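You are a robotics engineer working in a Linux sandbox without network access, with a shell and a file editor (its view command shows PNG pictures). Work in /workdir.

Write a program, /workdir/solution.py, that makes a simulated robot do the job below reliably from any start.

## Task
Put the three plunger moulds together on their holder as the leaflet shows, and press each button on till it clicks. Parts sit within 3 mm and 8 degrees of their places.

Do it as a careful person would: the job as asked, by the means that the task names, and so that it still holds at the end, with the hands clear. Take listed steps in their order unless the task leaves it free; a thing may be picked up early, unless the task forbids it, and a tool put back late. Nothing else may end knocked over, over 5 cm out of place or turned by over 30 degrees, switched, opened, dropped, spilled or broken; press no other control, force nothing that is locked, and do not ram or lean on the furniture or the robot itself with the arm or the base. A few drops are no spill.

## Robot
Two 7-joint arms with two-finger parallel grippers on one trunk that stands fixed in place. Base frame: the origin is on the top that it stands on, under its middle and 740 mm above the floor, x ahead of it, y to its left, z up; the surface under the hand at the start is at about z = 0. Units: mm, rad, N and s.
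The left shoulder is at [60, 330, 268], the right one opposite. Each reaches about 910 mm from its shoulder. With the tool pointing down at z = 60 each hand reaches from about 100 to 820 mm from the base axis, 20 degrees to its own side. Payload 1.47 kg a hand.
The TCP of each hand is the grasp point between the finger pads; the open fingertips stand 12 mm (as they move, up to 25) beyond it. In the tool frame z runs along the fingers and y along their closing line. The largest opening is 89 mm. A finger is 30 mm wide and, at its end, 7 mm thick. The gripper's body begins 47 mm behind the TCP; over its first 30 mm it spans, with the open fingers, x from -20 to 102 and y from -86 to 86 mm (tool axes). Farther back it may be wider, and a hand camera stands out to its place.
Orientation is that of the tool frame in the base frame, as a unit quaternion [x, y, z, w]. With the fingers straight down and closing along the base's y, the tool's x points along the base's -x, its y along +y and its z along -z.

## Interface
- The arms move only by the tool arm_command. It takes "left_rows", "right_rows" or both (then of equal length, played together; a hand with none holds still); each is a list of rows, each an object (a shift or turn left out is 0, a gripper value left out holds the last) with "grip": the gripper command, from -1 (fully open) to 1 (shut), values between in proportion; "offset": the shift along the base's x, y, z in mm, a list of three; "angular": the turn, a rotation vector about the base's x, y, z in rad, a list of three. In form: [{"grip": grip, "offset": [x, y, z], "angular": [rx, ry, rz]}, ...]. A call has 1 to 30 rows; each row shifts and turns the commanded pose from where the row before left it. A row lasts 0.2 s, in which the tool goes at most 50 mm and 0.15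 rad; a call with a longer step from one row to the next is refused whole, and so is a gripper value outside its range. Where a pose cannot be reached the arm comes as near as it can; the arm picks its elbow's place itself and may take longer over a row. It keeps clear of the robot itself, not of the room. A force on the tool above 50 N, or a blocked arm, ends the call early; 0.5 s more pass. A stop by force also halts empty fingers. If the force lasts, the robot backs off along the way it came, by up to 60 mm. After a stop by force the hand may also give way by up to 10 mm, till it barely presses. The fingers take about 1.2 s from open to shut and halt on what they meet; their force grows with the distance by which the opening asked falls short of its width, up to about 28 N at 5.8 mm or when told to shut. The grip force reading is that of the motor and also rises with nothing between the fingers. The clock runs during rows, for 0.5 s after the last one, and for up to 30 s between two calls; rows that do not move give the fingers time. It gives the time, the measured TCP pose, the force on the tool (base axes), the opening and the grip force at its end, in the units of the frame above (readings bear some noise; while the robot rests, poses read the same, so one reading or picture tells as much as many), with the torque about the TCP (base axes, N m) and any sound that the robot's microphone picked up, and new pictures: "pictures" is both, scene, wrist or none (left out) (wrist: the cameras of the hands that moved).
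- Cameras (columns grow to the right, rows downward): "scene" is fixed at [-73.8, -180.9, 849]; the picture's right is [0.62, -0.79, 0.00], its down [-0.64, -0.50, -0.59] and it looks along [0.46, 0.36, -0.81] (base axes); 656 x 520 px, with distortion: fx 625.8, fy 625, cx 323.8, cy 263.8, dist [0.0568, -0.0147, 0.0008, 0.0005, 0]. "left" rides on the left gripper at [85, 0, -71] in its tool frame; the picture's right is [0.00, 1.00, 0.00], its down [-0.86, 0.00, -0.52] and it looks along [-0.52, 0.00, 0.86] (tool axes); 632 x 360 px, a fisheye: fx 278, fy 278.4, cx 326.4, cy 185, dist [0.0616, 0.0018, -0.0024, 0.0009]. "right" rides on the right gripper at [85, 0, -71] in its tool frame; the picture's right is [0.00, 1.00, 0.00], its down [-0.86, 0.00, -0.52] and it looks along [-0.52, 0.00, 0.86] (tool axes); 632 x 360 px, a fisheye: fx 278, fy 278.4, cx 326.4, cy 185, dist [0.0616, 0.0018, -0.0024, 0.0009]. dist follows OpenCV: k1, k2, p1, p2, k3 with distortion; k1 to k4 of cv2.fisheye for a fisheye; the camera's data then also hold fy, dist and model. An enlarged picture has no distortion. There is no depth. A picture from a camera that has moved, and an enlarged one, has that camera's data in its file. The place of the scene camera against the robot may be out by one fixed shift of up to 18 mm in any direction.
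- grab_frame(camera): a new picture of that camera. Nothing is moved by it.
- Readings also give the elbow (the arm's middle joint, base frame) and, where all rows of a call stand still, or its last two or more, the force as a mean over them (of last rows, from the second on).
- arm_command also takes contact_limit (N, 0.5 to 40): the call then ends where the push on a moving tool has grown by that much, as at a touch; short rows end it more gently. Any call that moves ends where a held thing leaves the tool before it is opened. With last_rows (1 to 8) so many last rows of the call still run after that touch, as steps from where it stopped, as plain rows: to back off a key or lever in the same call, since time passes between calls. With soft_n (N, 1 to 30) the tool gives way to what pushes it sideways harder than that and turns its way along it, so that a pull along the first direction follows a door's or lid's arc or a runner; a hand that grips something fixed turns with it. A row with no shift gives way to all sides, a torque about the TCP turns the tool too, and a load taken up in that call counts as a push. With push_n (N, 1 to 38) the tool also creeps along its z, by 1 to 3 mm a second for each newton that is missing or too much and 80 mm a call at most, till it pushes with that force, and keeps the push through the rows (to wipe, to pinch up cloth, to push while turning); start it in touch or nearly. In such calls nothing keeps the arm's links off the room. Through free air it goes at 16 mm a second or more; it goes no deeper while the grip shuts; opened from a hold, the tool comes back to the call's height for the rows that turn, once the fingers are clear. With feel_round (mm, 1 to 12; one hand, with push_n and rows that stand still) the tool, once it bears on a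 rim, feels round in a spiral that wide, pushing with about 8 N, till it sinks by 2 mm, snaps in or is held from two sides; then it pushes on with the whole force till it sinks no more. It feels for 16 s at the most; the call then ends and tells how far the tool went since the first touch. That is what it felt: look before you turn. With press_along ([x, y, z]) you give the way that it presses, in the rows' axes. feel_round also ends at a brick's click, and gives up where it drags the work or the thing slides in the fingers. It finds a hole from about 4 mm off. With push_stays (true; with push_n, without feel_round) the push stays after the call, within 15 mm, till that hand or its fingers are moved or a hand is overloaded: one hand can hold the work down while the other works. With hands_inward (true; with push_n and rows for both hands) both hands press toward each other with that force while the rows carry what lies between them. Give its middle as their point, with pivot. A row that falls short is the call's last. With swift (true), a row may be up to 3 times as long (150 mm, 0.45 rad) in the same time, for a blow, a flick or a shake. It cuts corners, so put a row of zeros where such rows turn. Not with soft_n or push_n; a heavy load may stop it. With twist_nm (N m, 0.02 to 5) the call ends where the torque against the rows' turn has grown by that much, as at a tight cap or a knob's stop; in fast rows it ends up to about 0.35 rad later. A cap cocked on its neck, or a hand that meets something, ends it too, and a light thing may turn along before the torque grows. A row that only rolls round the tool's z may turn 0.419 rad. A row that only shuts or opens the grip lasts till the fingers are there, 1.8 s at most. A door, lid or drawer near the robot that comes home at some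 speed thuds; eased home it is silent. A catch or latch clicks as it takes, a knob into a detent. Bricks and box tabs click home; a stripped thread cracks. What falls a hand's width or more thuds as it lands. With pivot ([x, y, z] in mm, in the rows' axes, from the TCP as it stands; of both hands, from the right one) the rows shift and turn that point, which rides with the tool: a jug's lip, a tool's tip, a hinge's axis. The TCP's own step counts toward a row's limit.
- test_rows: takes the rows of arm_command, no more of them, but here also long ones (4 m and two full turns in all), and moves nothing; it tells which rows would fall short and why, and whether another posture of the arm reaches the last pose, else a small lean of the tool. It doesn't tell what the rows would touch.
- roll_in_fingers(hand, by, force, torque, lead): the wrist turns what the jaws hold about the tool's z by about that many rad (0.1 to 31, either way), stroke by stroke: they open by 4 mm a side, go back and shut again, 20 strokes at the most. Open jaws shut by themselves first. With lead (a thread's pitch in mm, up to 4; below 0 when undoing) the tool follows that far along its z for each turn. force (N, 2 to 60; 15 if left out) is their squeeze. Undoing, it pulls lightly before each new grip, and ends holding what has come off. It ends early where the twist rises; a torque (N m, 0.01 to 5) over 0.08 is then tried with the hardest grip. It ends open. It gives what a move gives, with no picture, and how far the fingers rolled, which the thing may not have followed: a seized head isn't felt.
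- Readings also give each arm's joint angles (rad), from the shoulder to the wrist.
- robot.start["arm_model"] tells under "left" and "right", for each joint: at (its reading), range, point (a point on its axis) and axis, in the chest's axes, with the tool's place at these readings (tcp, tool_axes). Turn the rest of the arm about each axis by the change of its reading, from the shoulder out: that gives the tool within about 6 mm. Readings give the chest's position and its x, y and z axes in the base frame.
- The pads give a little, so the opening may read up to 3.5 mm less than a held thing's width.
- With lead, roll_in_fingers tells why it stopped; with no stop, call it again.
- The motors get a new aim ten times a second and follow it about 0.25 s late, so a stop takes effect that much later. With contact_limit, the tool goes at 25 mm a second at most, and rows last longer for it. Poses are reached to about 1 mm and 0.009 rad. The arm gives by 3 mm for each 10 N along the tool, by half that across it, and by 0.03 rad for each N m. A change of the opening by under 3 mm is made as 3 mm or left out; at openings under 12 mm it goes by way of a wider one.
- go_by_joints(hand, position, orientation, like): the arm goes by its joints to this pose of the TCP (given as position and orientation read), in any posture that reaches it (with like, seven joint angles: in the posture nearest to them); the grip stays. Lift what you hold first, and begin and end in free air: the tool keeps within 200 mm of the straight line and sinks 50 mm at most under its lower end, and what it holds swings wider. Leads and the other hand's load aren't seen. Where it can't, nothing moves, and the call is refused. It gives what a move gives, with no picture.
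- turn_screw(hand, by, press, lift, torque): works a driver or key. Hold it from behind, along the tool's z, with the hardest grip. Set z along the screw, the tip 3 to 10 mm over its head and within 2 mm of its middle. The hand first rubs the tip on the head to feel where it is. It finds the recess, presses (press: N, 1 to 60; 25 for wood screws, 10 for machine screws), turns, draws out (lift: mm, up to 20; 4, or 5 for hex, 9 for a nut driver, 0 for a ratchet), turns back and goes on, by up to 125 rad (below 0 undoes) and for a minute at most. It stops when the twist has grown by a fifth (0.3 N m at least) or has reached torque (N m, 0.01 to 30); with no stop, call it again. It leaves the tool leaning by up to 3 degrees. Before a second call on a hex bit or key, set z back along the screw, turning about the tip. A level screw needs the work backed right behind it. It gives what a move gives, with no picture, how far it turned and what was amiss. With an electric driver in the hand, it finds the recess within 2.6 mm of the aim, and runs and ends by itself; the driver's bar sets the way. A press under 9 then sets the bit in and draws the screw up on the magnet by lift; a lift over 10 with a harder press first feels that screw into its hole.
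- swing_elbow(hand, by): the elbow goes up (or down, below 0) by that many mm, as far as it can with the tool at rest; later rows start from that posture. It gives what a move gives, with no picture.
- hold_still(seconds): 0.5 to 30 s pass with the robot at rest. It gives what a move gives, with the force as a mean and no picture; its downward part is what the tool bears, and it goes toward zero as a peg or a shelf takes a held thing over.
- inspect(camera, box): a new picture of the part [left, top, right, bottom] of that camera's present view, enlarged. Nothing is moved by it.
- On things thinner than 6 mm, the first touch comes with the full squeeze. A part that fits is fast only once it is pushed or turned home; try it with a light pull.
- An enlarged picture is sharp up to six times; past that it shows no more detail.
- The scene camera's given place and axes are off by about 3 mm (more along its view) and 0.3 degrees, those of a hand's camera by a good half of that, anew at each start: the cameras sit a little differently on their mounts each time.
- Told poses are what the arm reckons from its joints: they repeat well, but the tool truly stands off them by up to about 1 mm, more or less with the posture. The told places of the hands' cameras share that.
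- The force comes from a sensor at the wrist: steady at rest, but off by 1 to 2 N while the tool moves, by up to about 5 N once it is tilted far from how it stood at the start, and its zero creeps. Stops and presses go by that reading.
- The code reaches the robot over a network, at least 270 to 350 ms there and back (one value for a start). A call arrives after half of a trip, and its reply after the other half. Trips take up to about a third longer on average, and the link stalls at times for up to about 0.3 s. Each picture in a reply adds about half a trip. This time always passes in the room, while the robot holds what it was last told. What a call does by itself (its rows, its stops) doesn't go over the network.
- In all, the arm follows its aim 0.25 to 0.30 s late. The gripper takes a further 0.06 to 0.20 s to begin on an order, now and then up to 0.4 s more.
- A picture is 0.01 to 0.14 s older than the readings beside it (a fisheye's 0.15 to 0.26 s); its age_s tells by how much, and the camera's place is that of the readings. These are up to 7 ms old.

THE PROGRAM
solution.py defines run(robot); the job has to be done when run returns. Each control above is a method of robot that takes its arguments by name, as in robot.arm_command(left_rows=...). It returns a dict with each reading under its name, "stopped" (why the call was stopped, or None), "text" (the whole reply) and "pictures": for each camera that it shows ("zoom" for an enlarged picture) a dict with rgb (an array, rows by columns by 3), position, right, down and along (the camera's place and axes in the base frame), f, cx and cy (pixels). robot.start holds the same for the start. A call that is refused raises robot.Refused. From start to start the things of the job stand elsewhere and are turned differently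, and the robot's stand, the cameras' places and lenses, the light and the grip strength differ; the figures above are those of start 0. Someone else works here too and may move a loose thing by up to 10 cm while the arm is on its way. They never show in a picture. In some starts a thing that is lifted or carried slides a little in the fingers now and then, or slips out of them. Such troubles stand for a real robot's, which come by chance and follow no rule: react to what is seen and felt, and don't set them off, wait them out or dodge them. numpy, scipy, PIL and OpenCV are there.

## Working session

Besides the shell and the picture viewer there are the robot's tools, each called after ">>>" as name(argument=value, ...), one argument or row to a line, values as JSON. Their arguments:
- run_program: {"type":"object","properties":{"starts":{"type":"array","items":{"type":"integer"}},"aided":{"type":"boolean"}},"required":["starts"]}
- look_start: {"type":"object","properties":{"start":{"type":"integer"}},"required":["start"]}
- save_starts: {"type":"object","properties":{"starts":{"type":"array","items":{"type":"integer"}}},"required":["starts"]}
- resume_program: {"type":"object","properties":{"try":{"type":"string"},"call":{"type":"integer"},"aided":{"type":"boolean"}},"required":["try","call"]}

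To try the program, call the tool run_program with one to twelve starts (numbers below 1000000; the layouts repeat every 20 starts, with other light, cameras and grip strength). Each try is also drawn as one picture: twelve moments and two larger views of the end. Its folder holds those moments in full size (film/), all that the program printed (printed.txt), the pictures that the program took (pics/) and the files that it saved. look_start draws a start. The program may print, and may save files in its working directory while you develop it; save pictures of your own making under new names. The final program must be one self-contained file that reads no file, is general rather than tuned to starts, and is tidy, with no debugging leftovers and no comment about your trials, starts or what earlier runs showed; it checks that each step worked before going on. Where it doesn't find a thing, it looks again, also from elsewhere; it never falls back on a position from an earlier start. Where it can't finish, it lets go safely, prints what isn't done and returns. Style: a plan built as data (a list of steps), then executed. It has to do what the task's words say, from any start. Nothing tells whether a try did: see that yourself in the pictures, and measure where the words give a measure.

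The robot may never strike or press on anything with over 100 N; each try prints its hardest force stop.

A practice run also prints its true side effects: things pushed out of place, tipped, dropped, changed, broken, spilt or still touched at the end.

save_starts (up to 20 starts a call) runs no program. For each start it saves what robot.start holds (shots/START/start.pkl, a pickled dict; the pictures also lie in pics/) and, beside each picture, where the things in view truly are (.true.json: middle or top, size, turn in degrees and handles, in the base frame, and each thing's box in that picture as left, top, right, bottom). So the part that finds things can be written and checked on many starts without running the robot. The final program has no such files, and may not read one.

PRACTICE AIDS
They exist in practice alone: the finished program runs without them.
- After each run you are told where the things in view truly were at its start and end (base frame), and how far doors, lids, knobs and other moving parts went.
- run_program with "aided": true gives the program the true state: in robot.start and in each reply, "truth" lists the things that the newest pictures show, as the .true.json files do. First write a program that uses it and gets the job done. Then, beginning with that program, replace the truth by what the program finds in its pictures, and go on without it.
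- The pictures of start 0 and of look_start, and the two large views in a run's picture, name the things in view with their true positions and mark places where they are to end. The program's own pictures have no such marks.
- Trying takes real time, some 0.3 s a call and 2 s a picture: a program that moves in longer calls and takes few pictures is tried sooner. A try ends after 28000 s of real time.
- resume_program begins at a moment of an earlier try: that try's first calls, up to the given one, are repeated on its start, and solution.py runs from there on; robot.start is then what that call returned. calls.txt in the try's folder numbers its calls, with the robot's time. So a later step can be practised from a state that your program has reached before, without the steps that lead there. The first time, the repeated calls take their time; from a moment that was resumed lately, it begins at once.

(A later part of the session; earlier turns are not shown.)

```bash
cd /workdir; cat src/20_fit.py src/30_scene.py
```

```text
# ---------------------------------------------------------------- fitting shapes to pictures

class View:
    """A picture with its edges, and the bodies (shape, pose) known to stand before the camera."""

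    def __init__(self, cam, screens=()):
        self.cam, self.screens = cam, list(screens)
        self.log = np.log(cam["rgb"].astype(np.float32) + 12)
        smooth = cv2.GaussianBlur(self.log, (0, 0), 1.0)
        grey = smooth.mean(axis=2, keepdims=True)
        layers = np.dstack([grey, 1.5 * (smooth - grey)])
        gx, gy = (cv2.Sobel(layers, cv2.CV_32F, *order) / 8 for order in ((1, 0), (0, 1)))
        field = np.dstack([(gx * gx - gy * gy).sum(axis=2), 2 * (gx * gy).sum(axis=2)])
        power = np.linalg.norm(field, axis=2)
        self.fields = {0: field / (0.03 ** 2 + cv2.dilate(power, np.ones((5, 5))))[..., None]}

    def edges(self, blur):
        """Edge strength by doubled direction, spread over about so many pixels."""
        level = int(np.clip(round(2 * np.log2(max(blur, 1.0))), 0, 10))
        if level not in self.fields:
            self.fields[level] = cv2.GaussianBlur(self.fields[0], (0, 0), 2 ** (level / 2))
        return self.fields[level]

    def shows(self, points):
        pixels = project(self.cam, points)
        seen = ((pixels > 3) & (pixels < np.array(self.log.shape[1::-1]) - 4)).all(axis=1)
        for shape, pose in self.screens:
            back = np.linalg.inv(pose)
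            for solid in shape.solids:
                seen[seen] = ~hides(solid, apply(back, self.cam["position"]), apply(back, points[seen]))
        return seen

    def match(self, shape, pose, axes, steps, slack):
        """How well the shape's edges lie on the picture's after each small step, and their number."""
        weights = shape.outline(apply(np.linalg.inv(pose), self.cam["position"]))
        shown = np.flatnonzero(weights)
        shown = shown[self.shows(apply(pose, shape.points[shown]))]
        if len(shown) < 10:
            return np.zeros(len(steps)), 0
        points = apply(pose, shape.points[shown])
        pixels = project(self.cam, points)
        along = unit(project(self.cam, points + 0.05 * shape.tangents[shown] @ pose[:3, :3].T) - pixels)
        rates = np.array([project(self.cam, apply(nudge(axes, 0.1 * step), points)) - pixels for step in np.eye(6)])
        shifts = np.tensordot(steps.astype(np.float32), 10 * rates.astype(np.float32), 1)
        scale = self.cam["f"] / np.linalg.norm(points.mean(axis=0) - self.cam["position"])
        blur = np.hypot(slack * scale, 0.25 * np.sqrt(2 * np.mean(shifts ** 2)))
        found = cv2.remap(self.edges(blur), pixels.astype(np.float32) + shifts, None, cv2.INTER_LINEAR)
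        across = np.c_[along[:, 1] ** 2 - along[:, 0] ** 2, -2 * along[:, 0] * along[:, 1]] * weights[shown, None]
        return np.einsum("spk,pk->s", found, across) * max(1.0, blur) / weights[shown].sum(), len(shown)


def nudge(axes, step):
    """The motion by a step (shift, then turn in degrees) along and about the given axes."""
    motion = frame(step[:3])
    motion[:3, :3] = Rotation.from_rotvec(step[3:], degrees=True).as_matrix()
    return axes @ motion @ np.linalg.inv(axes)


def agreement(shape, pose, views, axes=np.eye(4), steps=np.zeros((1, 6)), slack=0.25):
    scores, counts = zip(*(view.match(shape, pose, axes, steps, slack) for view in views))
    return np.dot(counts, scores) / max(sum(counts), 1)


def fit(shape, pose, views, spread, axes=None, rounds=10, slack=0.25):
    """The best pose near a guess, and its score; spread gives the doubt along and about the axes."""
    axes = frame(apply(pose, [0, 0, shape.height / 2])) if axes is None else axes
    random = np.random.default_rng(0)
    mean, cloud = np.zeros(6), np.diag(spread).astype(float)
    for _ in range(rounds):
        steps = random.standard_normal((400, len(cloud))) @ cloud
        scores = agreement(shape, nudge(axes, mean) @ pose, views, axes, steps, slack)
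        scores *= 1 - 0.01 * (((mean + steps) / np.maximum(spread, 1e-6)) ** 2).sum(axis=1)
        best = steps[np.argsort(-scores)[:30]]
        cloud = 1.15 * (best - 0.5 * best.mean(axis=0)) / np.sqrt(len(best))
        mean += best.mean(axis=0)
    pose = nudge(axes, mean) @ pose
    return pose, float(agreement(shape, pose, views, slack=slack)[0])


# ---------------------------------------------------------------- mapping the table

CELL = 2.0
CORNER = np.array([-80.0, -560.0])
GRID = CORNER + CELL * np.moveaxis(np.indices((400, 670)), 0, -1)
OWN_BODY = [((60, 330), 52, 400), ((60, -330), 52, 400),        # round pieces: (middle, radius, height)
            ((0, 0), 49, 52), ((54, 7), 21, 108), ((54, -7), 21, 108), ((20, 0), 28, 108), ((0, 0), 17, 400)]
OPAQUE, TRANSLUCENT = 0.65, 0.4         # how unlike the table such things look, at least
WHITE = -0.36 - 0.04j                   # the tint of white against the table's
HUES = {"green": (70, 120), "yellow": (120, 148), "orange": (148, 178), "pink": (220, 280)}     # as seen from white


def cells(points):
    index = np.rint((np.asarray(points)[..., :2] - CORNER) / CELL).astype(int)
    return tuple(np.moveaxis(np.clip(index, 0, np.array(GRID.shape[:2]) - 1), -1, 0))


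def lifted(flat, height):
    return np.c_[flat.reshape(-1, 2), np.full(flat.size // 2, height)]


def disc(radius):
    return cv2.getStructuringElement(cv2.MORPH_ELLIPSE, (2 * round(radius / CELL) + 1,) * 2)


class Overview(View):
    """A wide picture that knows where it shows the bare blue table."""

    def __init__(self, cam, screens=()):
        super().__init__(cam, screens)
        red, green, blue = np.moveaxis(cv2.GaussianBlur(self.log, (0, 0), 0.7), -1, 0)
        self.tint = (blue - red) + 1j * (2 * green - red - blue)
        bluish = self.tint[(green > 4.2) & (self.tint.real >= 0.5 * np.percentile(self.tint.real, 90))]
        self.odd = np.abs(self.tint - complex(np.median(bluish.real), np.median(bluish.imag))) / 0.28
        for shape, pose in self.screens:
            for corners in shape.corners:
                cv2.fillConvexPoly(self.odd, cv2.convexHull(project(cam, apply(pose, corners)).astype(np.int32)), 9.0)
        grey = cv2.cvtColor(cam["rgb"], cv2.COLOR_RGB2GRAY)
        speckle = np.abs(np.log((grey + 12.0) / (cv2.medianBlur(grey, 21) + 12.0)))
        self.busy = cv2.dilate(self.odd + 3 * cv2.GaussianBlur(speckle, (0, 0), 1.2), np.ones((2, 2)))

    def read(self, layer, points):
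        """A layer's values at points; infinite where they are out of sight."""
        column, row = np.rint(project(self.cam, points)).astype(int).T
        seen = ((column >= 0) & (column < layer.shape[1]) & (row >= 0) & (row < layer.shape[0])
                & (np.linalg.norm(points - self.cam["position"], axis=1) < 530))
        return np.where(seen, layer[row * seen, column * seen], np.inf)


def within(middle, radius):
    return np.linalg.norm(GRID - np.asarray(middle)[:2], axis=2) < radius


def own_footing(margin):
    return np.any([within(middle, radius + margin) for middle, radius, _ in OWN_BODY[:3]], axis=0)


def beyond(holder):
    """How far each cell lies outside the holder."""
    local = np.abs(apply(np.linalg.inv(holder), lifted(GRID, 0))) - HOLDER.points.max(axis=0)
    return local[:, :2].max(axis=1).reshape(GRID.shape[:2])


def footprint(things):
    """The cells under and close around some things."""
    under = np.zeros(GRID.shape[:2], np.uint8)
    for thing in things:
        cv2.fillConvexPoly(under, cv2.convexHull(np.column_stack(cells(thing.points)[::-1]).astype(np.int32)), 1)
    return cv2.dilate(under, disc(10)) > 0


def filled(mask, most):
    """A mask without its holes of fewer than so many cells."""
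    holes, _ = ndimage.label(~mask)
    return np.bincount(holes.ravel())[holes] * ~mask < most


def bulk(mask, radius, margin):
    """What of a mask is broad enough to hold a disc, with a margin around it."""
    core = ndimage.distance_transform_edt(mask) * CELL >= radius
    return ndimage.distance_transform_edt(~core) * CELL < radius + margin


def carve(views, layer, flat, height):
    """How unlike the table a place looks in the view that shows it barest."""
    points = lifted(flat, height)
    return np.min([view.read(getattr(view, layer), points) for view in views], axis=0).reshape(flat.shape[:-1])


def colour_at(views, place, radius):
    """The colour of most of a patch, judged against the table around it."""
    patch, around = lifted(GRID[within(place, radius)], 8.0), lifted(GRID[within(place, 45)], 0.0)
    tints = [[]]
    for view in views:
        bare = around[view.read(view.odd, around) < 1]
        if len(bare):
            tints.append(view.read(view.tint, patch) - view.read(view.tint, bare).mean() - WHITE)
    tints = np.concatenate(tints)
    hue, pale = np.angle(tints, deg=True) % 360, np.abs(tints) < 0.25
    votes = {name: np.sum((hue > low) & (hue < high) & ~pale) for name, (low, high) in HUES.items()}
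    votes["white"] = 0.6 * pale.sum()
    return max(votes, key=votes.get) if max(votes.values()) > 0.2 * len(tints) else None


def nearest(views, at, count):
    """The views that show a place from closest by."""
    around = np.asarray(at) + [[15, 0, 0], [-15, 0, 0], [0, 15, 0], [0, -15, 0]]
    showing = [view for view in views if view.shows(around).all()]
    return sorted(showing, key=lambda view: np.linalg.norm(view.cam["position"] - at))[:count]


@dataclass(eq=False)
class Thing:
    kind: Kind
    pose: np.ndarray
    score: float = 0.0
    sure: bool = False

    @property
    def points(self):
        return apply(self.pose, self.kind.shape.points)

    @property
    def middle(self):
        return apply(self.pose, UP * self.kind.shape.height / 2)

    @property
    def lean(self):
        """How far it is from standing. A spring stands on either end."""
        return abs(wrap(tilt(self.pose), 180 if self.kind is SPRING else 360))

    @property
    def upright(self):
        return tilt(self.pose) < 25

    @property
    def likely(self):
        return self.sure or self.score > (0.45 if self.kind is SPRING else 0.3)

    def moved(self, motion):
        return Thing(self.kind, motion @ self.pose)


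def recognise(kinds, at, views, toppled=False):
    """The kind and pose that best explain what stands, or lies, at a place."""
    found = []
    for kind in kinds:
        for rest in kind.rests if toppled else [np.eye(4)]:
            pattern = kind.pattern if abs(rest[2, 2]) > 0.9 else 360
            for yaw in np.arange(0, pattern or 1, 30):
                spread = [4, 4, 1, 0, 0, 12 * bool(pattern)]
                found.append(Thing(kind, *fit(kind.shape, frame([*at[:2], 0], yaw) @ rest, views, spread)))
    return max(found, key=lambda thing: thing.score)


def peaks(values, allowed, apart):
    """The allowed places where a map is highest of all around, highest first."""
    top = allowed & (values == cv2.dilate(values, disc(apart)))
    chosen = []
    for place in GRID[top][np.argsort(-values[top])]:
        if all(np.linalg.norm(place - other) > apart for other in chosen):
            chosen.append(place)
    return chosen


class Chart:
    """What a set of wide pictures tells of the table: what stands on it, and how high."""

    def __init__(self, views):
        self.views = views
        odd = carve(views, "odd", GRID, 5.0)
        self.covered, self.veiled = filled(odd > OPAQUE, 60), filled(odd > TRANSLUCENT, 300)
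        self.depth = ndimage.distance_transform_edt(self.covered) * CELL

    def holder(self):
        """The holder's pose, from the one patch of its size."""
        patches, count = ndimage.label(self.depth > 18)
        found = []
        for index in range(1, count + 1):
            middle, sides, angle = cv2.minAreaRect(GRID[patches == index].astype(np.float32))
            if 170 < max(sides) < 260 and min(sides) < 70:
                views = nearest(self.views, [*middle, 10], 4)
                yaw = angle + 90 * (sides[1] > sides[0])
                found += [fit(HOLDER, frame([*middle, 0], yaw + turn), views, [3, 5, 1, 0, 0, 2]) for turn in (0, 180)]
        pose, score = max(found, key=lambda one: one[1], default=(None, 0))
        return pose

    def things(self, holder):
        """Everything that may be a part, as the kind that it is most like."""
        on_table = within(holder[:3, 3], 450) & (beyond(holder) > 3) & ~bulk(self.covered, 40, 5)
        on_table &= (GRID[..., 0] > 0) & ~own_footing(8)
        return self.solid_things(on_table) + self.springs(on_table)

    def solid_things(self, on_table):
        found = []
        depth = ndimage.gaussian_filter(ndimage.distance_transform_edt(self.covered & on_table) * CELL, 1.0)
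        for place in peaks(depth, (depth > 4.5) & (self.depth < 26), 14):
            views = nearest(self.views, [*place, 10], 2)
            colour = colour_at(views, place, 0.8 * depth[cells(place)])
            kinds = [kind for kind in KINDS if kind.colour == colour]
            if kinds:
                thing = recognise(kinds, place, views)
                found.append(thing if thing.likely else Thing(thing.kind, frame([*place, 0]), thing.score))
        return found

    def springs(self, on_table):
        """A spring is too fine for its shape to show: it is a small speckled spot with bare table around."""
        busy = np.minimum(carve(self.views, "busy", GRID, 8.0), 1.6)
        bulky = bulk(self.covered, 10, 4) | bulk(self.veiled, 16, 4)
        fine = ndimage.gaussian_filter(busy * ~bulky, 1.3)
        found = []
        for place in peaks(fine, on_table & (fine > 0.85), 14):
            alone = np.mean(busy[within(place, 24) & ~within(place, 15)] < 0.7)
            found.append(Thing(SPRING, frame([*place, 0]), alone ** 2 * (fine[cells(place)] - 0.7)))
        return found

    def clutter(self, holder, things):
        """How high all but the given things may stand. What is broad, like a leaflet, slopes back."""
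        other = cv2.morphologyEx(self.veiled.astype(np.uint8), cv2.MORPH_OPEN, disc(4)) > 0
        other &= (beyond(holder) > 14) & ~own_footing(14) & ~footprint(things)
        broad = bulk(self.covered, 50, 22)
        behind = GRID[..., 0] - np.maximum.accumulate(np.where(self.covered, CORNER[0], GRID[..., 0]), axis=0)
        limit = np.where(broad, 15 + 2 * behind, 95)
        heights = np.zeros(other.shape, np.float32)
        for height in np.arange(10.0, 271.0, 10.0):
            heights[other] = height
            other &= limit > height
            other[other] = carve(self.views, "odd", GRID[other], height) > TRANSLUCENT
        return cv2.morphologyEx(heights, cv2.MORPH_CLOSE, disc(14))


class Relief:
    """The heights of all that the hand must keep off, widened by various margins."""
    MARGINS = (18, 12, 8, 4)

    def __init__(self, clutter, holder, things):
        heights = np.maximum(clutter, HOLDER.height * (beyond(holder) < 0))
        for middle, radius, height in OWN_BODY:
            heights[within(middle, radius)] = height
        for thing in things:
            np.maximum.at(heights, cells(thing.points), thing.points[:, 2])
        self.wide = {margin: cv2.dilate(heights, disc(margin)) for margin in self.MARGINS}

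    def depth(self, points, margin):
        """How far the points would have to rise to be clear."""
        return float((self.wide[margin][cells(points)] - points[:, 2]).max())

    def room(self, points):
        return next((margin for margin in self.MARGINS if self.depth(points, margin) < -1), 0)

    def bare_spots(self, near):
        """The roomiest bare places close to a point."""
        room = ndimage.distance_transform_edt(self.wide[4] == 0) * CELL * (within(near, 280) & (GRID[..., 0] > 200))
        return peaks(room, room > 30, 50)[:6]
```

```bash
cd /workdir; cat src/40_arm.py src/45_grasps.py
```

```text
# ---------------------------------------------------------------- the arms

FULL_OPEN = 88.8
ROWS_PER_CALL = 30
ABOVE_ALL = 100.0                       # fingertips at this height clear all that stands on the table
LENS = np.array([85.0, 0.0, -71.0])     # in the tool frame
OPEN_FINGERS = Shape([box((-14.6, 14.6), (45 * side, 53.4 * side), (-26.2, 11.5)) for side in (1, -1)])


def fingertip(opening):
    """How far the fingertips stand beyond the TCP."""
    return np.sqrt(55 ** 2 - (opening / 2 - 9) ** 2) - 29.9


def finger_boxes(opening):
    tip, inner = fingertip(opening), opening / 2
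    return [((-15, 15), (side * inner, side * (inner + thick)), (tip - back, tip - front))
            for side in (1, -1) for thick, front, back in ((8, 0, 8), (12, 8, 34), (24, 34, 48), (42, 48, 72))]


@lru_cache(maxsize=None)
def fingers(opening):
    """The fingers as a screen before the camera, taken a little large."""
    return Shape([box(*((min(span) - 1, max(span) + 1) for span in spans)) for spans in finger_boxes(opening)], spacing=50)


@lru_cache(maxsize=None)
def hand_points(opening):
    """Points throughout the fingers, the body, the camera and the wrist, in the tool frame."""
    boxes = finger_boxes(opening) + [((-20, 102), (-40, 40), (-77, -40))]
    hand = [np.stack(np.meshgrid(*(np.linspace(*span, 2 + int(np.ptp(span) / 8)) for span in spans)), -1).reshape(-1, 3)
            for spans in boxes]
    wrist, _ = turned(24, [(40 if back < 150 else 50, -back) for back in range(85, 300, 12)])
    return np.vstack(hand + wrist)


class Way(namedtuple("Way", "at yaw pitch", defaults=[0.0])):
    """A pose of the tool. At yaw 0 its camera stands toward -x; pitch raises the camera."""

    @classmethod
    def of(cls, pose, near):
        """The way closest to a pose, its yaw within half a turn of near."""
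        yaw = near + wrap(bearing(pose[:3, 1]) - 90 - near)
        along = frame(yaw=-yaw)[:3, :3] @ pose[:3, 2]
        return cls(pose[:3, 3].copy(), yaw, np.degrees(np.arctan2(-along[0], -along[2])))

    @property
    def pose(self):
        return frame(self.at, self.yaw, self.pitch + 180)

    def shifted(self, by):
        return self._replace(at=np.asarray(self.at) + by)

    def at_height(self, height):
        return self._replace(at=np.array([*self.at[:2], height]))

    def with_tips_at(self, height, opening):
        """This way moved up or down until the fingertips stand at a height."""
        return self.shifted(UP * (height - apply(self.pose, hand_points(round(opening)))[:, 2].min()))

    def toward(self, other, share):
        return Way(*(np.add(a, share * np.subtract(b, a)) for a, b in zip(self, other)))

    def steps_to(self, other, step, turn_step):
        turn = np.hypot(other.yaw - self.yaw, other.pitch - self.pitch)
        count = int(max(np.linalg.norm(np.subtract(other.at, self.at)) / step, turn / turn_step)) + 1
        return [self.toward(other, (i + 1) / count) for i in range(count)]


class Arm:
    """One arm with its gripper and camera. It keeps track of the pose that it was told."""

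    def __init__(self, robot, name):
        self.robot, self.name, self.reply, self.heard = robot, name, robot.start, ""
        model = robot.start["arm_model"][name]
        self.base = np.array(model["point"][0][:2])
        self.aim = self.pose
        self.first_cam, self.first_pose, self.lens_error = robot.start["pictures"][name], self.pose, np.zeros(3)
        self.roll_sense = np.sign(model["axis"][6][2])
        self.calibrate()

    def reading(self, what):
        return self.reply[self.name + "_" + what]

    @property
    def pose(self):
        pose = frame(self.reading("position"))
        pose[:3, :3] = Rotation.from_quat(self.reading("orientation")).as_matrix()
        return pose

    @property
    def way(self):
        roll = self.roll_sense * np.degrees(self.reading("joint angles")[6])
        return Way.of(self.aim, self.easy_yaw(self.aim[:3, 3]) + roll)

    @property
    def push(self):
        return self.reading("contact_force")[2]

    @property
    def laden(self):
        return self.reading("grip_width") > 2.5 and self.reading("gripper_force") > 10

    @property
    def snapped(self):
        return "snap" in self.heard or "click" in self.heard

    def easy_yaw(self, at):
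        """The yaw at which the wrist stands in the middle of its range."""
        return bearing(np.asarray(at)[:2] - self.base) - 180

    def strain(self, way):
        """A rough cost of a way, which grows toward the ends of the arm's range."""
        wrist = apply(way.pose, [0, 0, -280])
        out = np.linalg.norm(wrist[:2] - self.base)
        return (abs(way.yaw - self.easy_yaw(wrist)) / 140) ** 6 + max(0, 275 - out, out - 690) / 10

    def rows(self, ways, step, turn_step):
        rows, pose, last = [], self.aim, self.way
        for way in ways:
            for between in last.steps_to(way, step, turn_step):
                ahead = between.pose
                turn = Rotation.from_matrix(ahead[:3, :3] @ pose[:3, :3].T).as_rotvec()
                rows.append({"offset": (ahead - pose)[:3, 3].tolist(), "angular": turn.tolist()})
                pose = ahead
            last = way
        return rows

    def can_go(self, ways, opening):
        rows = self.rows(ways, 500, 100)
        rows[0]["grip"] = 1 - 2 * opening / FULL_OPEN
        try:
            return "would fall short" not in self.robot.test_rows(**{self.name + "_rows": rows})["text"]
        except self.robot.Refused:
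            return False

    def call(self, control, **arguments):
        reply = getattr(self.robot, control)(**arguments)
        self.heard += str(reply.get("heard", ""))
        return reply

    def command(self, rows, **options):
        """Play rows; true unless something stopped them."""
        self.reply = self.call("arm_command", **{self.name + "_rows": rows}, **options)
        for row in rows:
            self.aim[:3, 3] += row.get("offset", 0)
            self.aim[:3, :3] = Rotation.from_rotvec(row.get("angular", [0, 0, 0])).as_matrix() @ self.aim[:3, :3]
        if self.reply["stopped"]:
            self.aim = self.pose
        return not self.reply["stopped"]

    def go(self, *ways, step=45.0, opening=None, **options):
        """Pass through the ways; true if the tool stands at the last one."""
        for _ in range(2):
            rows = self.rows(ways, step, 8.0)
            if opening is not None:
                rows[0]["grip"] = 1 - 2 * opening / FULL_OPEN
            if not all(self.command(rows[i:i + ROWS_PER_CALL], **options) for i in range(0, len(rows), ROWS_PER_CALL)):
                return False
            off = np.linalg.inv(self.aim) @ self.pose
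            if self.push > 3 or np.linalg.norm(off[:3, 3]) < 2.5 and Rotation.from_matrix(off[:3, :3]).magnitude() < 0.04:
                return True
            self.aim, ways = self.pose, ways[-1:]
        return False

    def lift_clear(self):
        clear = self.way.with_tips_at(ABOVE_ALL, self.reading("grip_width"))
        if self.way.at[2] < clear.at[2] - 3:
            self.go(clear, step=20)

    def press(self, most):
        """Press down in short steps until a snap is heard or the push is too great; then ease off."""
        self.heard = ""
        for _ in range(16):
            if not self.command([{"offset": [0, 0, -1.5]}]) or self.snapped or self.push > most:
                break
        self.go(Way.of(self.pose, self.way.yaw).shifted(0.5 * UP), step=3)

    def set_jaws(self, opening):
        self.command([{"grip": 1 - 2 * opening / FULL_OPEN}])

    def picture(self):
        return self.corrected(self.call("grab_frame", camera=self.name)["pictures"][self.name])

    def close_up(self, points):
        """An enlarged picture of what lies about some points."""
        pixels = project(self.first_cam, apply(self.first_pose @ np.linalg.inv(self.pose), points))
        limit = np.array(self.first_cam["rgb"].shape[1::-1])
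        side = np.clip(np.ptp(pixels, axis=0).max() + 36, 110, limit.min())
        corner = np.clip((pixels.min(axis=0) + pixels.max(axis=0) - side) / 2, 0, limit - side)
        reply = self.call("inspect", camera=self.name, box=[int(v) for v in (*corner, *(corner + side))])
        return self.corrected(reply["pictures"]["zoom"])

    def corrected(self, cam):
        return {**cam, "position": np.asarray(cam["position"]) - self.pose[:3, :3] @ self.lens_error}

    def screen(self):
        return fingers(round(self.reading("grip_width"))), self.pose

    def calibrate(self):
        """Learn how the camera sits on its mount from where it shows the open fingers."""
        pose, score = fit(OPEN_FINGERS, self.pose, [View(self.first_cam)], [2, 2, 3, 0, 0, 0], self.pose)
        if score > 0.35:
            self.lens_error = (np.linalg.inv(self.pose) @ pose)[:3, 3]


# ---------------------------------------------------------------- planning grasps and routes

SPARE = 16.0        # opening beyond a part's width
OPEN_FROM = 260.0   # from this x on, the hand can turn freely

Grasp = namedtuple("Grasp", "price width take give aside")


def closings(thing):
    """The yaws at which the fingers can close on a thing, each with its width there."""
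    kind = thing.kind
    if abs(thing.pose[2, 2]) > 0.8:
        yaws = bearing(thing.pose[:3, 0]) + 90 + np.arange(0, 360, 15 if kind.rod or not kind.period else kind.period)
    else:
        yaws = bearing(thing.pose[:3, 2]) + np.arange(0, 360, 180 if kind.rod else 90)
    return [(yaw, round(kind.rod or np.ptp(thing.points @ frame(yaw=yaw)[:3, 1]), 1)) for yaw in yaws]


def grip_on(thing, yaw, pitch, width):
    """The way that has a thing between the pads."""
    way, tip = Way(np.zeros(3), yaw, pitch), fingertip(width)
    pad = apply(way.pose, [-15 * np.clip(pitch / 45, -1, 1), 0, tip])
    pad[2] = apply(way.pose, [[-15, 0, tip], [15, 0, tip]])[:, 2].min()
    waist = apply(thing.pose, UP * (thing.kind.hold + 5))
    waist[2] = waist[2] - 5 if thing.upright else 2.2
    return way.shifted(waist - pad)


def way_onto(goal, held, yaw):
    """The way nearest to a yaw that sets a held thing on its goal."""
    back, period = np.linalg.inv(held.pose), held.kind.period
    off = yaw - Way.of(goal @ back, yaw).yaw
    way = Way.of(goal @ frame(yaw=off - wrap(off, period) if period else off) @ back, yaw)
    return way.shifted(goal[:3, 3] - (way.pose @ held.pose)[:3, 3])


def steps_out(start, end):
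    """The ways between two others that keep the turning of the hand away from the robot's body."""
    return [way.shifted([OPEN_FROM - way.at[0], 0, 0]) for way in (start, end) if way.at[0] < OPEN_FROM]


def route(relief, start, end, points, clearance=10):
    """Ways from start to end, high enough for the given points of the tool frame; none if blocked."""
    near = np.linalg.norm((end.at - start.at)[:2]) < 25 and abs(end.yaw - start.yaw) < 20
    corners = [start, *([] if near else steps_out(start, end)), end]
    passed = [way for one, other in zip(corners, corners[1:]) for way in [one, *one.steps_to(other, 8, 5)]]
    for margin in (12, 4):
        height = max(way.at[2] + relief.depth(apply(way.pose, points), margin) + clearance for way in passed)
        if height < 340:
            return [way.at_height(max(height, start.at[2], end.at[2])) for way in corners] + [end]
    return []


class Planner:
    """Prices one arm's ways to take and to give a thing, by the room for its hand and by its strain."""

    def __init__(self, arm, relief):
        self.arm, self.relief = arm, relief

    def cost(self, way, width):
        room = self.relief.room(apply(way.pose, hand_points(width + SPARE)))
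        return self.arm.strain(way) + (12 / room - 0.6 if room else np.inf)

    def yaws_at(self, at):
        return self.arm.easy_yaw(at) + np.arange(-135, 136, 30)

    def takes(self, thing, failed):
        """The ways to take a thing, as (price, width, way)."""
        easy = self.arm.easy_yaw(thing.middle)
        for yaw, width in closings(thing):
            for pitch in (0, 15, 30, 45, -15) if thing.upright else (-25, -15, 0, 45, 60):
                way = grip_on(thing, easy + wrap(yaw - easy), pitch, width)
                hidden = self.relief.depth(np.linspace(apply(way.pose, LENS), thing.middle, 25)[:18], 4) > -4
                failures = sum(np.linalg.norm(other.at - way.at) < 25 and abs(other.yaw - way.yaw) < 20 for other in failed)
                price = (self.cost(way, width) + thing.upright * max(pitch, -2 * pitch) / 15
                         + abs(way.yaw - self.arm.way.yaw) / 400 + 3 * hidden + 2 * failures)
                if price < 12:
                    yield price, width, way

    def gives(self, held, width, goal):
        """The ways to set a held thing on its goal, as (price, way)."""
        ways = [way_onto(goal, held, yaw) for yaw in self.yaws_at(goal[:3, 3])]
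        return [(self.cost(way, width), way) for way in ways]

    def set_downs(self, held, width, spots):
        """The ways to set a held thing on the table, as nearly upright as the hand allows, as (price, way)."""
        pitch = min(range(-25, 71, 5), key=lambda pitch: held.moved(Way(np.zeros(3), 0, pitch).pose).lean)
        level = Way(np.zeros(3), 0, pitch).pose
        thing, hand = held.moved(level), apply(level, hand_points(width + SPARE))
        height = max(1 - thing.points[:, 2].min(), 2 - hand[:, 2].min())
        price = thing.lean / 8 + (height + thing.points[:, 2].min()) / 8
        ways = [Way(np.array([*spot, height]) - apply(frame(yaw=yaw), thing.middle * [1, 1, 0]), yaw, pitch)
                for spot in spots for yaw in self.yaws_at(spot)]
        return [(price + self.cost(way, width), way) for way in ways]

    def grasps(self, thing, failed, goal=None, spots=()):
        """The ways to bring a thing to its goal or else to one of some bare spots, the cheapest first."""
        found = []
        for price, width, take in self.takes(thing, failed):
            held = thing.moved(np.linalg.inv(take.pose))
            gives = self.set_downs(held, width, spots) if goal is None else self.gives(held, width, goal)
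            grasps = [Grasp(price + extra + abs(give.yaw - take.yaw) / 200, width, take, give, goal is None)
                      for extra, give in gives]
            found += sorted(grasps, key=lambda grasp: grasp.price)[:1 if thing.upright else 3]
        return sorted((grasp for grasp in found if grasp.price < 25), key=lambda grasp: grasp.price)
```

```bash
cd /workdir; cat src/50_job.py
```

```text
# ---------------------------------------------------------------- the job

LOOKOUTS = [(380, 290, -90), (300, 110, -90), (380, -60, -90), (300, -200, -90),        # x, y from the holder, yaw
            (380, -260, -270), (300, -110, -270), (380, 60, -270), (300, 210, -270)]


class Setback(Exception):
    """Something did not go as meant; the step can be begun anew."""


class Job:
    def __init__(self, robot):
        self.arms = {name: Arm(robot, name) for name in ("left", "right")}
        self.arm = self.arms["left"]
        self.holder = self.clutter = None
        self.surveys, self.charted = 0, False
        self.held, self.width = None, 0.0   # the part in the fingers, with its pose in the tool frame
        self.loose, self.placed = [], {}
        self.offered, self.clicked = set(), set()
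        self.letdowns = []                  # places where a part was thought to be but was not got
        self.failed = []                    # ways in which a part could not be taken

    # moving about

    def engage(self, name):
        """Make one arm the working one, with the other out of its way."""
        self.park(self.arms["left" if name == "right" else "right"])
        self.arm = self.arms[name]
        return self.arm

    def park(self, arm):
        """Take an arm aside from the work, held out so far that its elbow stays over its shoulder."""
        side = np.sign(arm.base[1])
        aside = -30 if self.holder is None else np.clip(side * (self.holder[1, 3] - arm.base[1]) + 600, -50, 280)
        at = np.array([*(arm.base + [np.sqrt(430 ** 2 - aside ** 2), side * aside]), 340])
        if np.linalg.norm(arm.way.at - at) > 20:
            self.soar(arm, Way(at, arm.easy_yaw(at)))

    @staticmethod
    def soar(arm, way, **options):
        """Take an empty hand to a way high over the table."""
        start = arm.way.at_height(max(arm.way.at[2], way.at[2]))
        arm.go(start, *steps_out(start, way), way, **options)

    def relief(self, without=None):
        others = [thing for thing in [*self.loose, *self.placed.values()] if thing.likely and thing is not without]
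        return Relief(self.clutter * ~footprint([without] if without else []), self.holder, others)

    def follow(self, ways, **options):
        if not ways or not self.arm.go(*ways, **options):
            raise Setback(ways and self.arm.reply["stopped"] or "the way is blocked")

    def approach(self, way, opening):
        """The route for the empty hand to a way."""
        return route(self.relief(), self.arm.way, way, hand_points(opening))

    def stand_over(self, seat, opening):
        """Bring an empty hand over a seat, upright."""
        at = self.goal(BUTTON, seat)[:3, 3]
        for name in self.arms:
            arm = self.engage(name)
            for off in np.roll([0, 45, -45], self.surveys):
                ways = self.approach(Way(at, arm.easy_yaw(at) + off).with_tips_at(ABOVE_ALL, opening), opening)
                if ways and arm.can_go(ways, opening):
                    return self.follow(ways, opening=opening)
        raise Setback(f"the {seat.name} seat is out of reach")

    # looking

    def look_around(self, middle, lookouts):
        """Wide pictures of the table about a y, from other places than the last time."""
        arm, views, shift = self.engage("left"), [], (-20, 0, 30)[self.surveys % 3]
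        for x, y, yaw in lookouts:
            at = np.array([x + shift, middle + y + shift, 230.0])
            self.soar(arm, Way(at, np.clip(yaw, arm.easy_yaw(at) - 120, arm.easy_yaw(at) + 120)), opening=FULL_OPEN)
            views.append(Overview(arm.picture(), [arm.screen()]))
        return views

    def view_of(self, points, *before):
        """A close-up by the working hand, in which the given things may hide others."""
        return View(self.arm.close_up(points), [self.arm.screen(), *((one.kind.shape, one.pose) for one in before)])

    def goal(self, kind, seat):
        return self.holder @ frame([seat.offset, 0, kind.level])

    def sight_goal(self, kind, seat, held):
        """Where a part belongs, by what it rests on as the working hand's camera shows that now."""
        goal = self.goal(kind, seat)
        base = self.placed.get((CUPS[seat], seat), self.placed.get((STAMPS[seat], seat)))
        others = [thing for thing in [held, *self.placed.values()] if thing is not base]
        if base is None:
            around = apply(goal, [[x, y, 0] for x in (-70, 70) for y in (-50, 50)])
            pose, score = fit(HOLDER, self.holder, [self.view_of(around, *others)], [1, 1, 1, 0, 0, 0.3], goal)
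            return pose @ frame([seat.offset, 0, kind.level]) if score > 0.25 else goal
        guess = frame([*base.pose[:2, 3], self.goal(base.kind, seat)[2, 3]], bearing(base.pose[:3, 0]))
        view = self.view_of(base.points, *others)
        pose, score = fit(base.kind.shape, guess, [view], [1.2, 1.2, 0.7, 0, 0, 2 * bool(base.kind.pattern)])
        if score < 0.6 * base.kind.convincing and view.shows(base.points).mean() > 0.6:
            raise Setback(f"the {base.kind.name} is no longer in its place")
        return (pose if score > base.kind.convincing else guess) @ frame((kind.level - base.kind.level) * UP)

    def check_place(self, kind, seat):
        """Whether a part is at its place. It counts as placed if it sits right, and as loose if askew."""
        self.placed.pop((kind, seat), None)
        goal = self.goal(kind, seat)
        view = self.view_of(apply(goal, kind.shape.points), *self.placed.values())
        spread = [1.5, 1.5, 2, 2, 2, kind.pattern / 24]
        turns = (0, 90, 180, 270) if kind is SPRING else (0,)
        thing = Thing(kind, *max((fit(kind.shape, goal @ frame(yaw=turn), [view], spread, rounds=14) for turn in turns),
                                 key=lambda one: one[1]), sure=True)
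        if thing.score < kind.convincing:
            return False
        off = np.linalg.inv(goal) @ thing.pose
        turned_by = abs(wrap(bearing(off[:3, 0]), kind.period)) if kind.period else 0
        if np.linalg.norm(off[:2, 3]) > 6 or abs(off[2, 3]) > 3.5 or max(tilt(off), turned_by) > 7:
            self.loose.append(thing)
        else:
            self.placed[kind, seat] = thing
        return True

    def review(self, seat):
        """Look how far a mould is really built, from the top down."""
        kinds = [kind for kind in (BUTTON, SPRING, CUPS[seat], STAMPS[seat]) if (kind, seat) in self.offered]
        if kinds:
            self.stand_over(seat, 60)
        for kind in kinds:
            if self.check_place(kind, seat):
                break

    # fetching a part

    def find(self, kind):
        def rank(thing):
            letdowns = sum(np.linalg.norm((thing.middle - place)[:2]) < 15 for place in self.letdowns)
            astray = max(0, np.linalg.norm(thing.middle - self.holder[:3, 3]) - 330) / 300
            return thing.sure + 0.2 * (thing.kind is kind) + thing.score - 0.3 * letdowns - astray

        alike = [thing for thing in self.loose if thing.kind is kind or thing.kind.colour == kind.colour and not thing.sure]
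        if not alike:
            raise Setback(f"no {kind.name} is to be seen")
        return max(alike, key=rank)

    def examine(self, thing):
        """Make sure from close by of what a thing is and how it stands or lies."""
        kinds, at = [kind for kind in KINDS if kind.colour == thing.kind.colour], thing.middle
        seen = recognise(kinds, at, [self.view_of(thing.points, *self.placed.values())])
        if seen.score < 1.3 * seen.kind.convincing:
            reach = max(0.9 * thing.kind.shape.height, 22)
            around = [[at[0] + x, at[1] + y, 10] for x in (-reach, reach) for y in (-reach, reach)]
            lying = recognise(kinds, at, [self.view_of(around, *self.placed.values())], toppled=True)
            seen = max(seen, lying, key=lambda one: one.score)
        if seen.score < seen.kind.convincing * (1 if seen.upright else 0.7):
            self.letdowns.append(at)
            raise Setback(f"there is no {thing.kind.name} where one was seen")
        thing.kind, thing.pose, thing.sure = seen.kind, seen.pose, True

    def choose_grasp(self, thing, goal):
        """The best grasp that an arm can carry out: for the goal, or failing that for a bare spot."""
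        relief = self.relief(without=thing)
        for target in [goal, None] if thing.upright else [None]:
            spots = relief.bare_spots(self.holder[:3, 3]) if target is None else []
            offers = {name: Planner(arm, relief).grasps(thing, self.failed, target, spots) for name, arm in self.arms.items()}
            prices = {name: grasps[0].price + 2 * (name == "right") + (name != self.arm.name)
                      for name, grasps in offers.items() if grasps}
            for name in sorted(prices, key=prices.get):
                arm = self.engage(name)
                for grasp in offers[name][:20]:
                    opening = grasp.width + SPARE
                    there = self.approach(grasp.take.with_tips_at(ABOVE_ALL, opening), opening)
                    onward = route(relief, grasp.take, grasp.give.with_tips_at(ABOVE_ALL, opening), hand_points(opening))
                    if there and onward and arm.can_go([*there, grasp.take, *onward, grasp.give], opening):
                        return grasp, there
        self.letdowns.append(thing.middle)
        raise Setback(f"there is no clear way to take the {thing.kind.name}")

    def fetch(self, kind, goal):
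        """Take up a part of a kind, after a close look at it."""
        for _ in range(8):
            thing = self.find(kind)
            grasp, there = self.choose_grasp(thing, goal)
            self.failed.append(grasp.take)
            self.follow(there, opening=grasp.width + SPARE)
            if thing.sure:
                self.pick(thing, grasp)
            else:
                self.examine(thing)
            self.failed.pop()
            if self.held:
                return grasp
        raise Setback(f"no {kind.name} could be taken")

    def pick(self, thing, grasp):
        """Go down around a thing and close the fingers, unless a last look calls for a new aim."""
        arm, kind = self.arm, thing.kind
        self.follow([grasp.take.with_tips_at(thing.points[:, 2].max() + 12, grasp.width + SPARE)], step=25)
        self.follow([grasp.take], step=5, contact_limit=6)
        pose, score = fit(kind.shape, thing.pose, [self.view_of(thing.points, *self.placed.values())],
                          [2, 2, 1, 0, 0, kind.pattern / 24 if thing.upright else 3])
        if score < 0.85 * kind.convincing:
            raise Setback(f"the {kind.name} has moved")
        meant, thing.pose = thing.middle, pose
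        if np.linalg.norm((thing.middle - meant)[:2]) > 3:
            return arm.lift_clear()
        arm.set_jaws(0)
        self.held, self.width = thing.moved(np.linalg.inv(arm.pose)), grasp.width
        self.held.pose[1, 3] -= 0.7 * apply(self.held.pose, UP * (kind.hold + 5))[1]
        self.check_grip()
        self.loose.remove(thing)
        self.clutter *= ~footprint([thing])

    # putting it down

    def check_grip(self):
        if not self.arm.laden or abs(self.arm.reading("grip_width") - self.width) > 4:
            raise Setback(f"the fingers have no proper hold of the {self.held.kind.name}")

    def carry(self, way):
        """Bring the held part to a way, the last stretch gently from above."""
        load = np.vstack([hand_points(self.width), self.held.points])
        self.follow(route(self.relief(), self.arm.way, way.shifted(8 * UP), load, clearance=16), step=25)
        self.arm.go(way, step=4, contact_limit=4)

    def sight_held(self):
        """Learn how the part lies in the fingers now; gives it as it stands in the room."""
        arm, kind = self.arm, self.held.kind
        thing = self.held.moved(arm.pose)
        view, axes = self.view_of(thing.points), frame(apply(thing.pose, UP * (kind.hold + 10)), arm.way.yaw)
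        for doubt in (1, 2, 3):
            spread = [2 * doubt, 0.7, 2.5 * doubt, 0, doubt ** 2, kind.pattern / 24 * doubt]
            pose, score = fit(kind.shape, thing.pose, [view], spread, axes, rounds=14)
            if score > kind.convincing:
                self.held.pose = np.linalg.inv(arm.pose) @ pose
                return Thing(kind, pose)
        raise Setback(f"the {kind.name} lies badly in the fingers")

    def insert(self, seat, give):
        """Bring the held part over its place and lower it there; where it catches, look again."""
        arm, kind = self.arm, self.held.kind
        lift = UP * (kind.entry - kind.level + 8)
        self.carry(give.shifted(lift))
        self.check_grip()
        self.offered.add((kind, seat))
        for _ in range(3):
            goal = self.sight_goal(kind, seat, self.sight_held())
            give = way_onto(goal, self.held, arm.way.yaw)
            arm.go(give.shifted(lift))
            arm.heard = ""
            arm.go(give.shifted(UP * (3 if kind is BUTTON else 1.2)), step=4, contact_limit=6)
            self.check_grip()
            if arm.pose[2, 3] < give.at[2] + 6:
                return
            arm.go(give.shifted(lift), step=10)
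        raise Setback(f"the {kind.name} catches on its way in")

    def release(self):
        """Open the fingers and lift them clear."""
        self.arm.set_jaws(min(max(self.arm.reading("grip_width"), self.width) + 12, FULL_OPEN))
        self.held = None
        self.arm.lift_clear()

    def set_aside(self):
        """Set the held part on a bare spot; if none can be reached, on whatever lies below."""
        arm, relief = self.arm, self.relief()
        ways = Planner(arm, relief).set_downs(self.held, self.width, relief.bare_spots(self.holder[:3, 3]))
        for price, way in sorted(ways, key=lambda one: one[0] + abs(one[1].yaw - arm.way.yaw) / 200)[:20]:
            there = route(relief, arm.way, way.shifted(40 * UP), hand_points(self.width))
            if price < np.inf and there and arm.can_go([*there, way], self.width):
                with suppress(Setback):
                    return self.carry(way)
            if not arm.laden:
                return
        arm.go(arm.way.with_tips_at(2, self.width), step=5, contact_limit=3)

    # the steps of the plan

    def survey(self):
        """Learn where the holder and the loose parts are, and how far the moulds are built."""
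        self.surveys += 1
        if self.holder is None:
            middle = (300, 190, 80)[self.surveys % 3]
            self.holder = Chart(self.look_around(middle, [one for one in LOOKOUTS if abs(one[1]) < 150])).holder()
        if self.holder is None:
            raise Setback("the holder is not to be seen")
        chart = Chart(self.look_around(self.holder[1, 3], LOOKOUTS))
        if not self.offered:
            self.holder = chart.holder()
        if self.holder is None:
            raise Setback("the holder is not to be seen")
        self.loose = chart.things(self.holder)
        self.clutter = chart.clutter(self.holder, [thing for thing in self.loose if thing.likely])
        for seat in SEATS:
            self.review(seat)
        self.charted = True

    def mount(self, kind, seat):
        grasp = self.fetch(kind, self.goal(kind, seat))
        if grasp.aside:
            self.carry(grasp.give)
            self.release()
            raise Setback(f"the {kind.name} had to be set down anew first")
        self.insert(seat, grasp.give)
        if kind is BUTTON:
            if not self.arm.snapped:
                self.arm.press(most=11)
            self.clicked = self.clicked | {seat} if self.arm.snapped else self.clicked - {seat}
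        self.release()
        self.check_place(kind, seat)
        if not self.is_mounted(kind, seat):
            raise Setback(f"the {kind.name} does not sit right")

    def click(self, seat):
        """Press a button on with the shut fingers."""
        self.stand_over(seat, 0)
        arm, top = self.arm, apply(self.placed[BUTTON, seat].pose, UP * BUTTON.shape.height)
        arm.go(arm.way._replace(at=top).with_tips_at(top[2] + 5, 0), step=5)
        arm.press(most=28)
        arm.lift_clear()
        if not arm.snapped:
            raise Setback("no click was heard")
        self.clicked.add(seat)

    def is_charted(self):
        return self.charted

    def is_mounted(self, kind, seat):
        return (kind, seat) in self.placed

    def has_clicked(self, seat):
        return seat in self.clicked

    def let_go(self):
        """After a setback: free the hand, and no longer trust what was seen."""
        if self.held and self.arm.laden:
            self.set_aside()
        if self.held:
            self.release()
        self.arm.lift_clear()
        self.charted = False

    def withdraw(self):
        for arm in self.arms.values():
            self.park(arm)


# ---------------------------------------------------------------- the plan

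ATTEMPTS = 8
Step = namedtuple("Step", "what do is_done arguments")


def make_plan():
    """The leaflet's steps in its order."""
    def mount(what, kind, seat):
        return Step(what.format(seat.name), Job.mount, Job.is_mounted, (kind, seat))

    plan = [Step("find the holder and the parts", Job.survey, Job.is_charted, ())]
    plan += [mount("set the {} stamp in its seat", STAMPS[seat], seat) for seat in SEATS]
    plan += [mount("put the {} cup over its stamp", CUPS[seat], seat) for seat in SEATS]
    plan += [mount("put a spring on the {} mould", SPRING, seat) for seat in SEATS]
    for seat in SEATS:
        plan += [mount("put a button on the {} mould", BUTTON, seat),
                 Step(f"press the {seat.name} mould's button till it clicks", Job.click, Job.has_clicked, (seat,))]
    return plan


def run(robot):
    """Always do the first step that is not done, until none is left or one has failed too often."""
    job, plan, failures = Job(robot), make_plan(), Counter()
    while left := [step for step in plan if not step.is_done(job, *step.arguments)]:
        step = left[0]
        if failures[step] == ATTEMPTS:
            break
        try:
            step.do(job, *step.arguments)
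        except Setback as setback:
            print(f"To {step.what}: {setback}.")
            failures[step] += 1
            job.let_go()
    job.withdraw()
    print("Not done: " + "; ".join(step.what for step in left) + "." if left else "All three moulds are together.")
```

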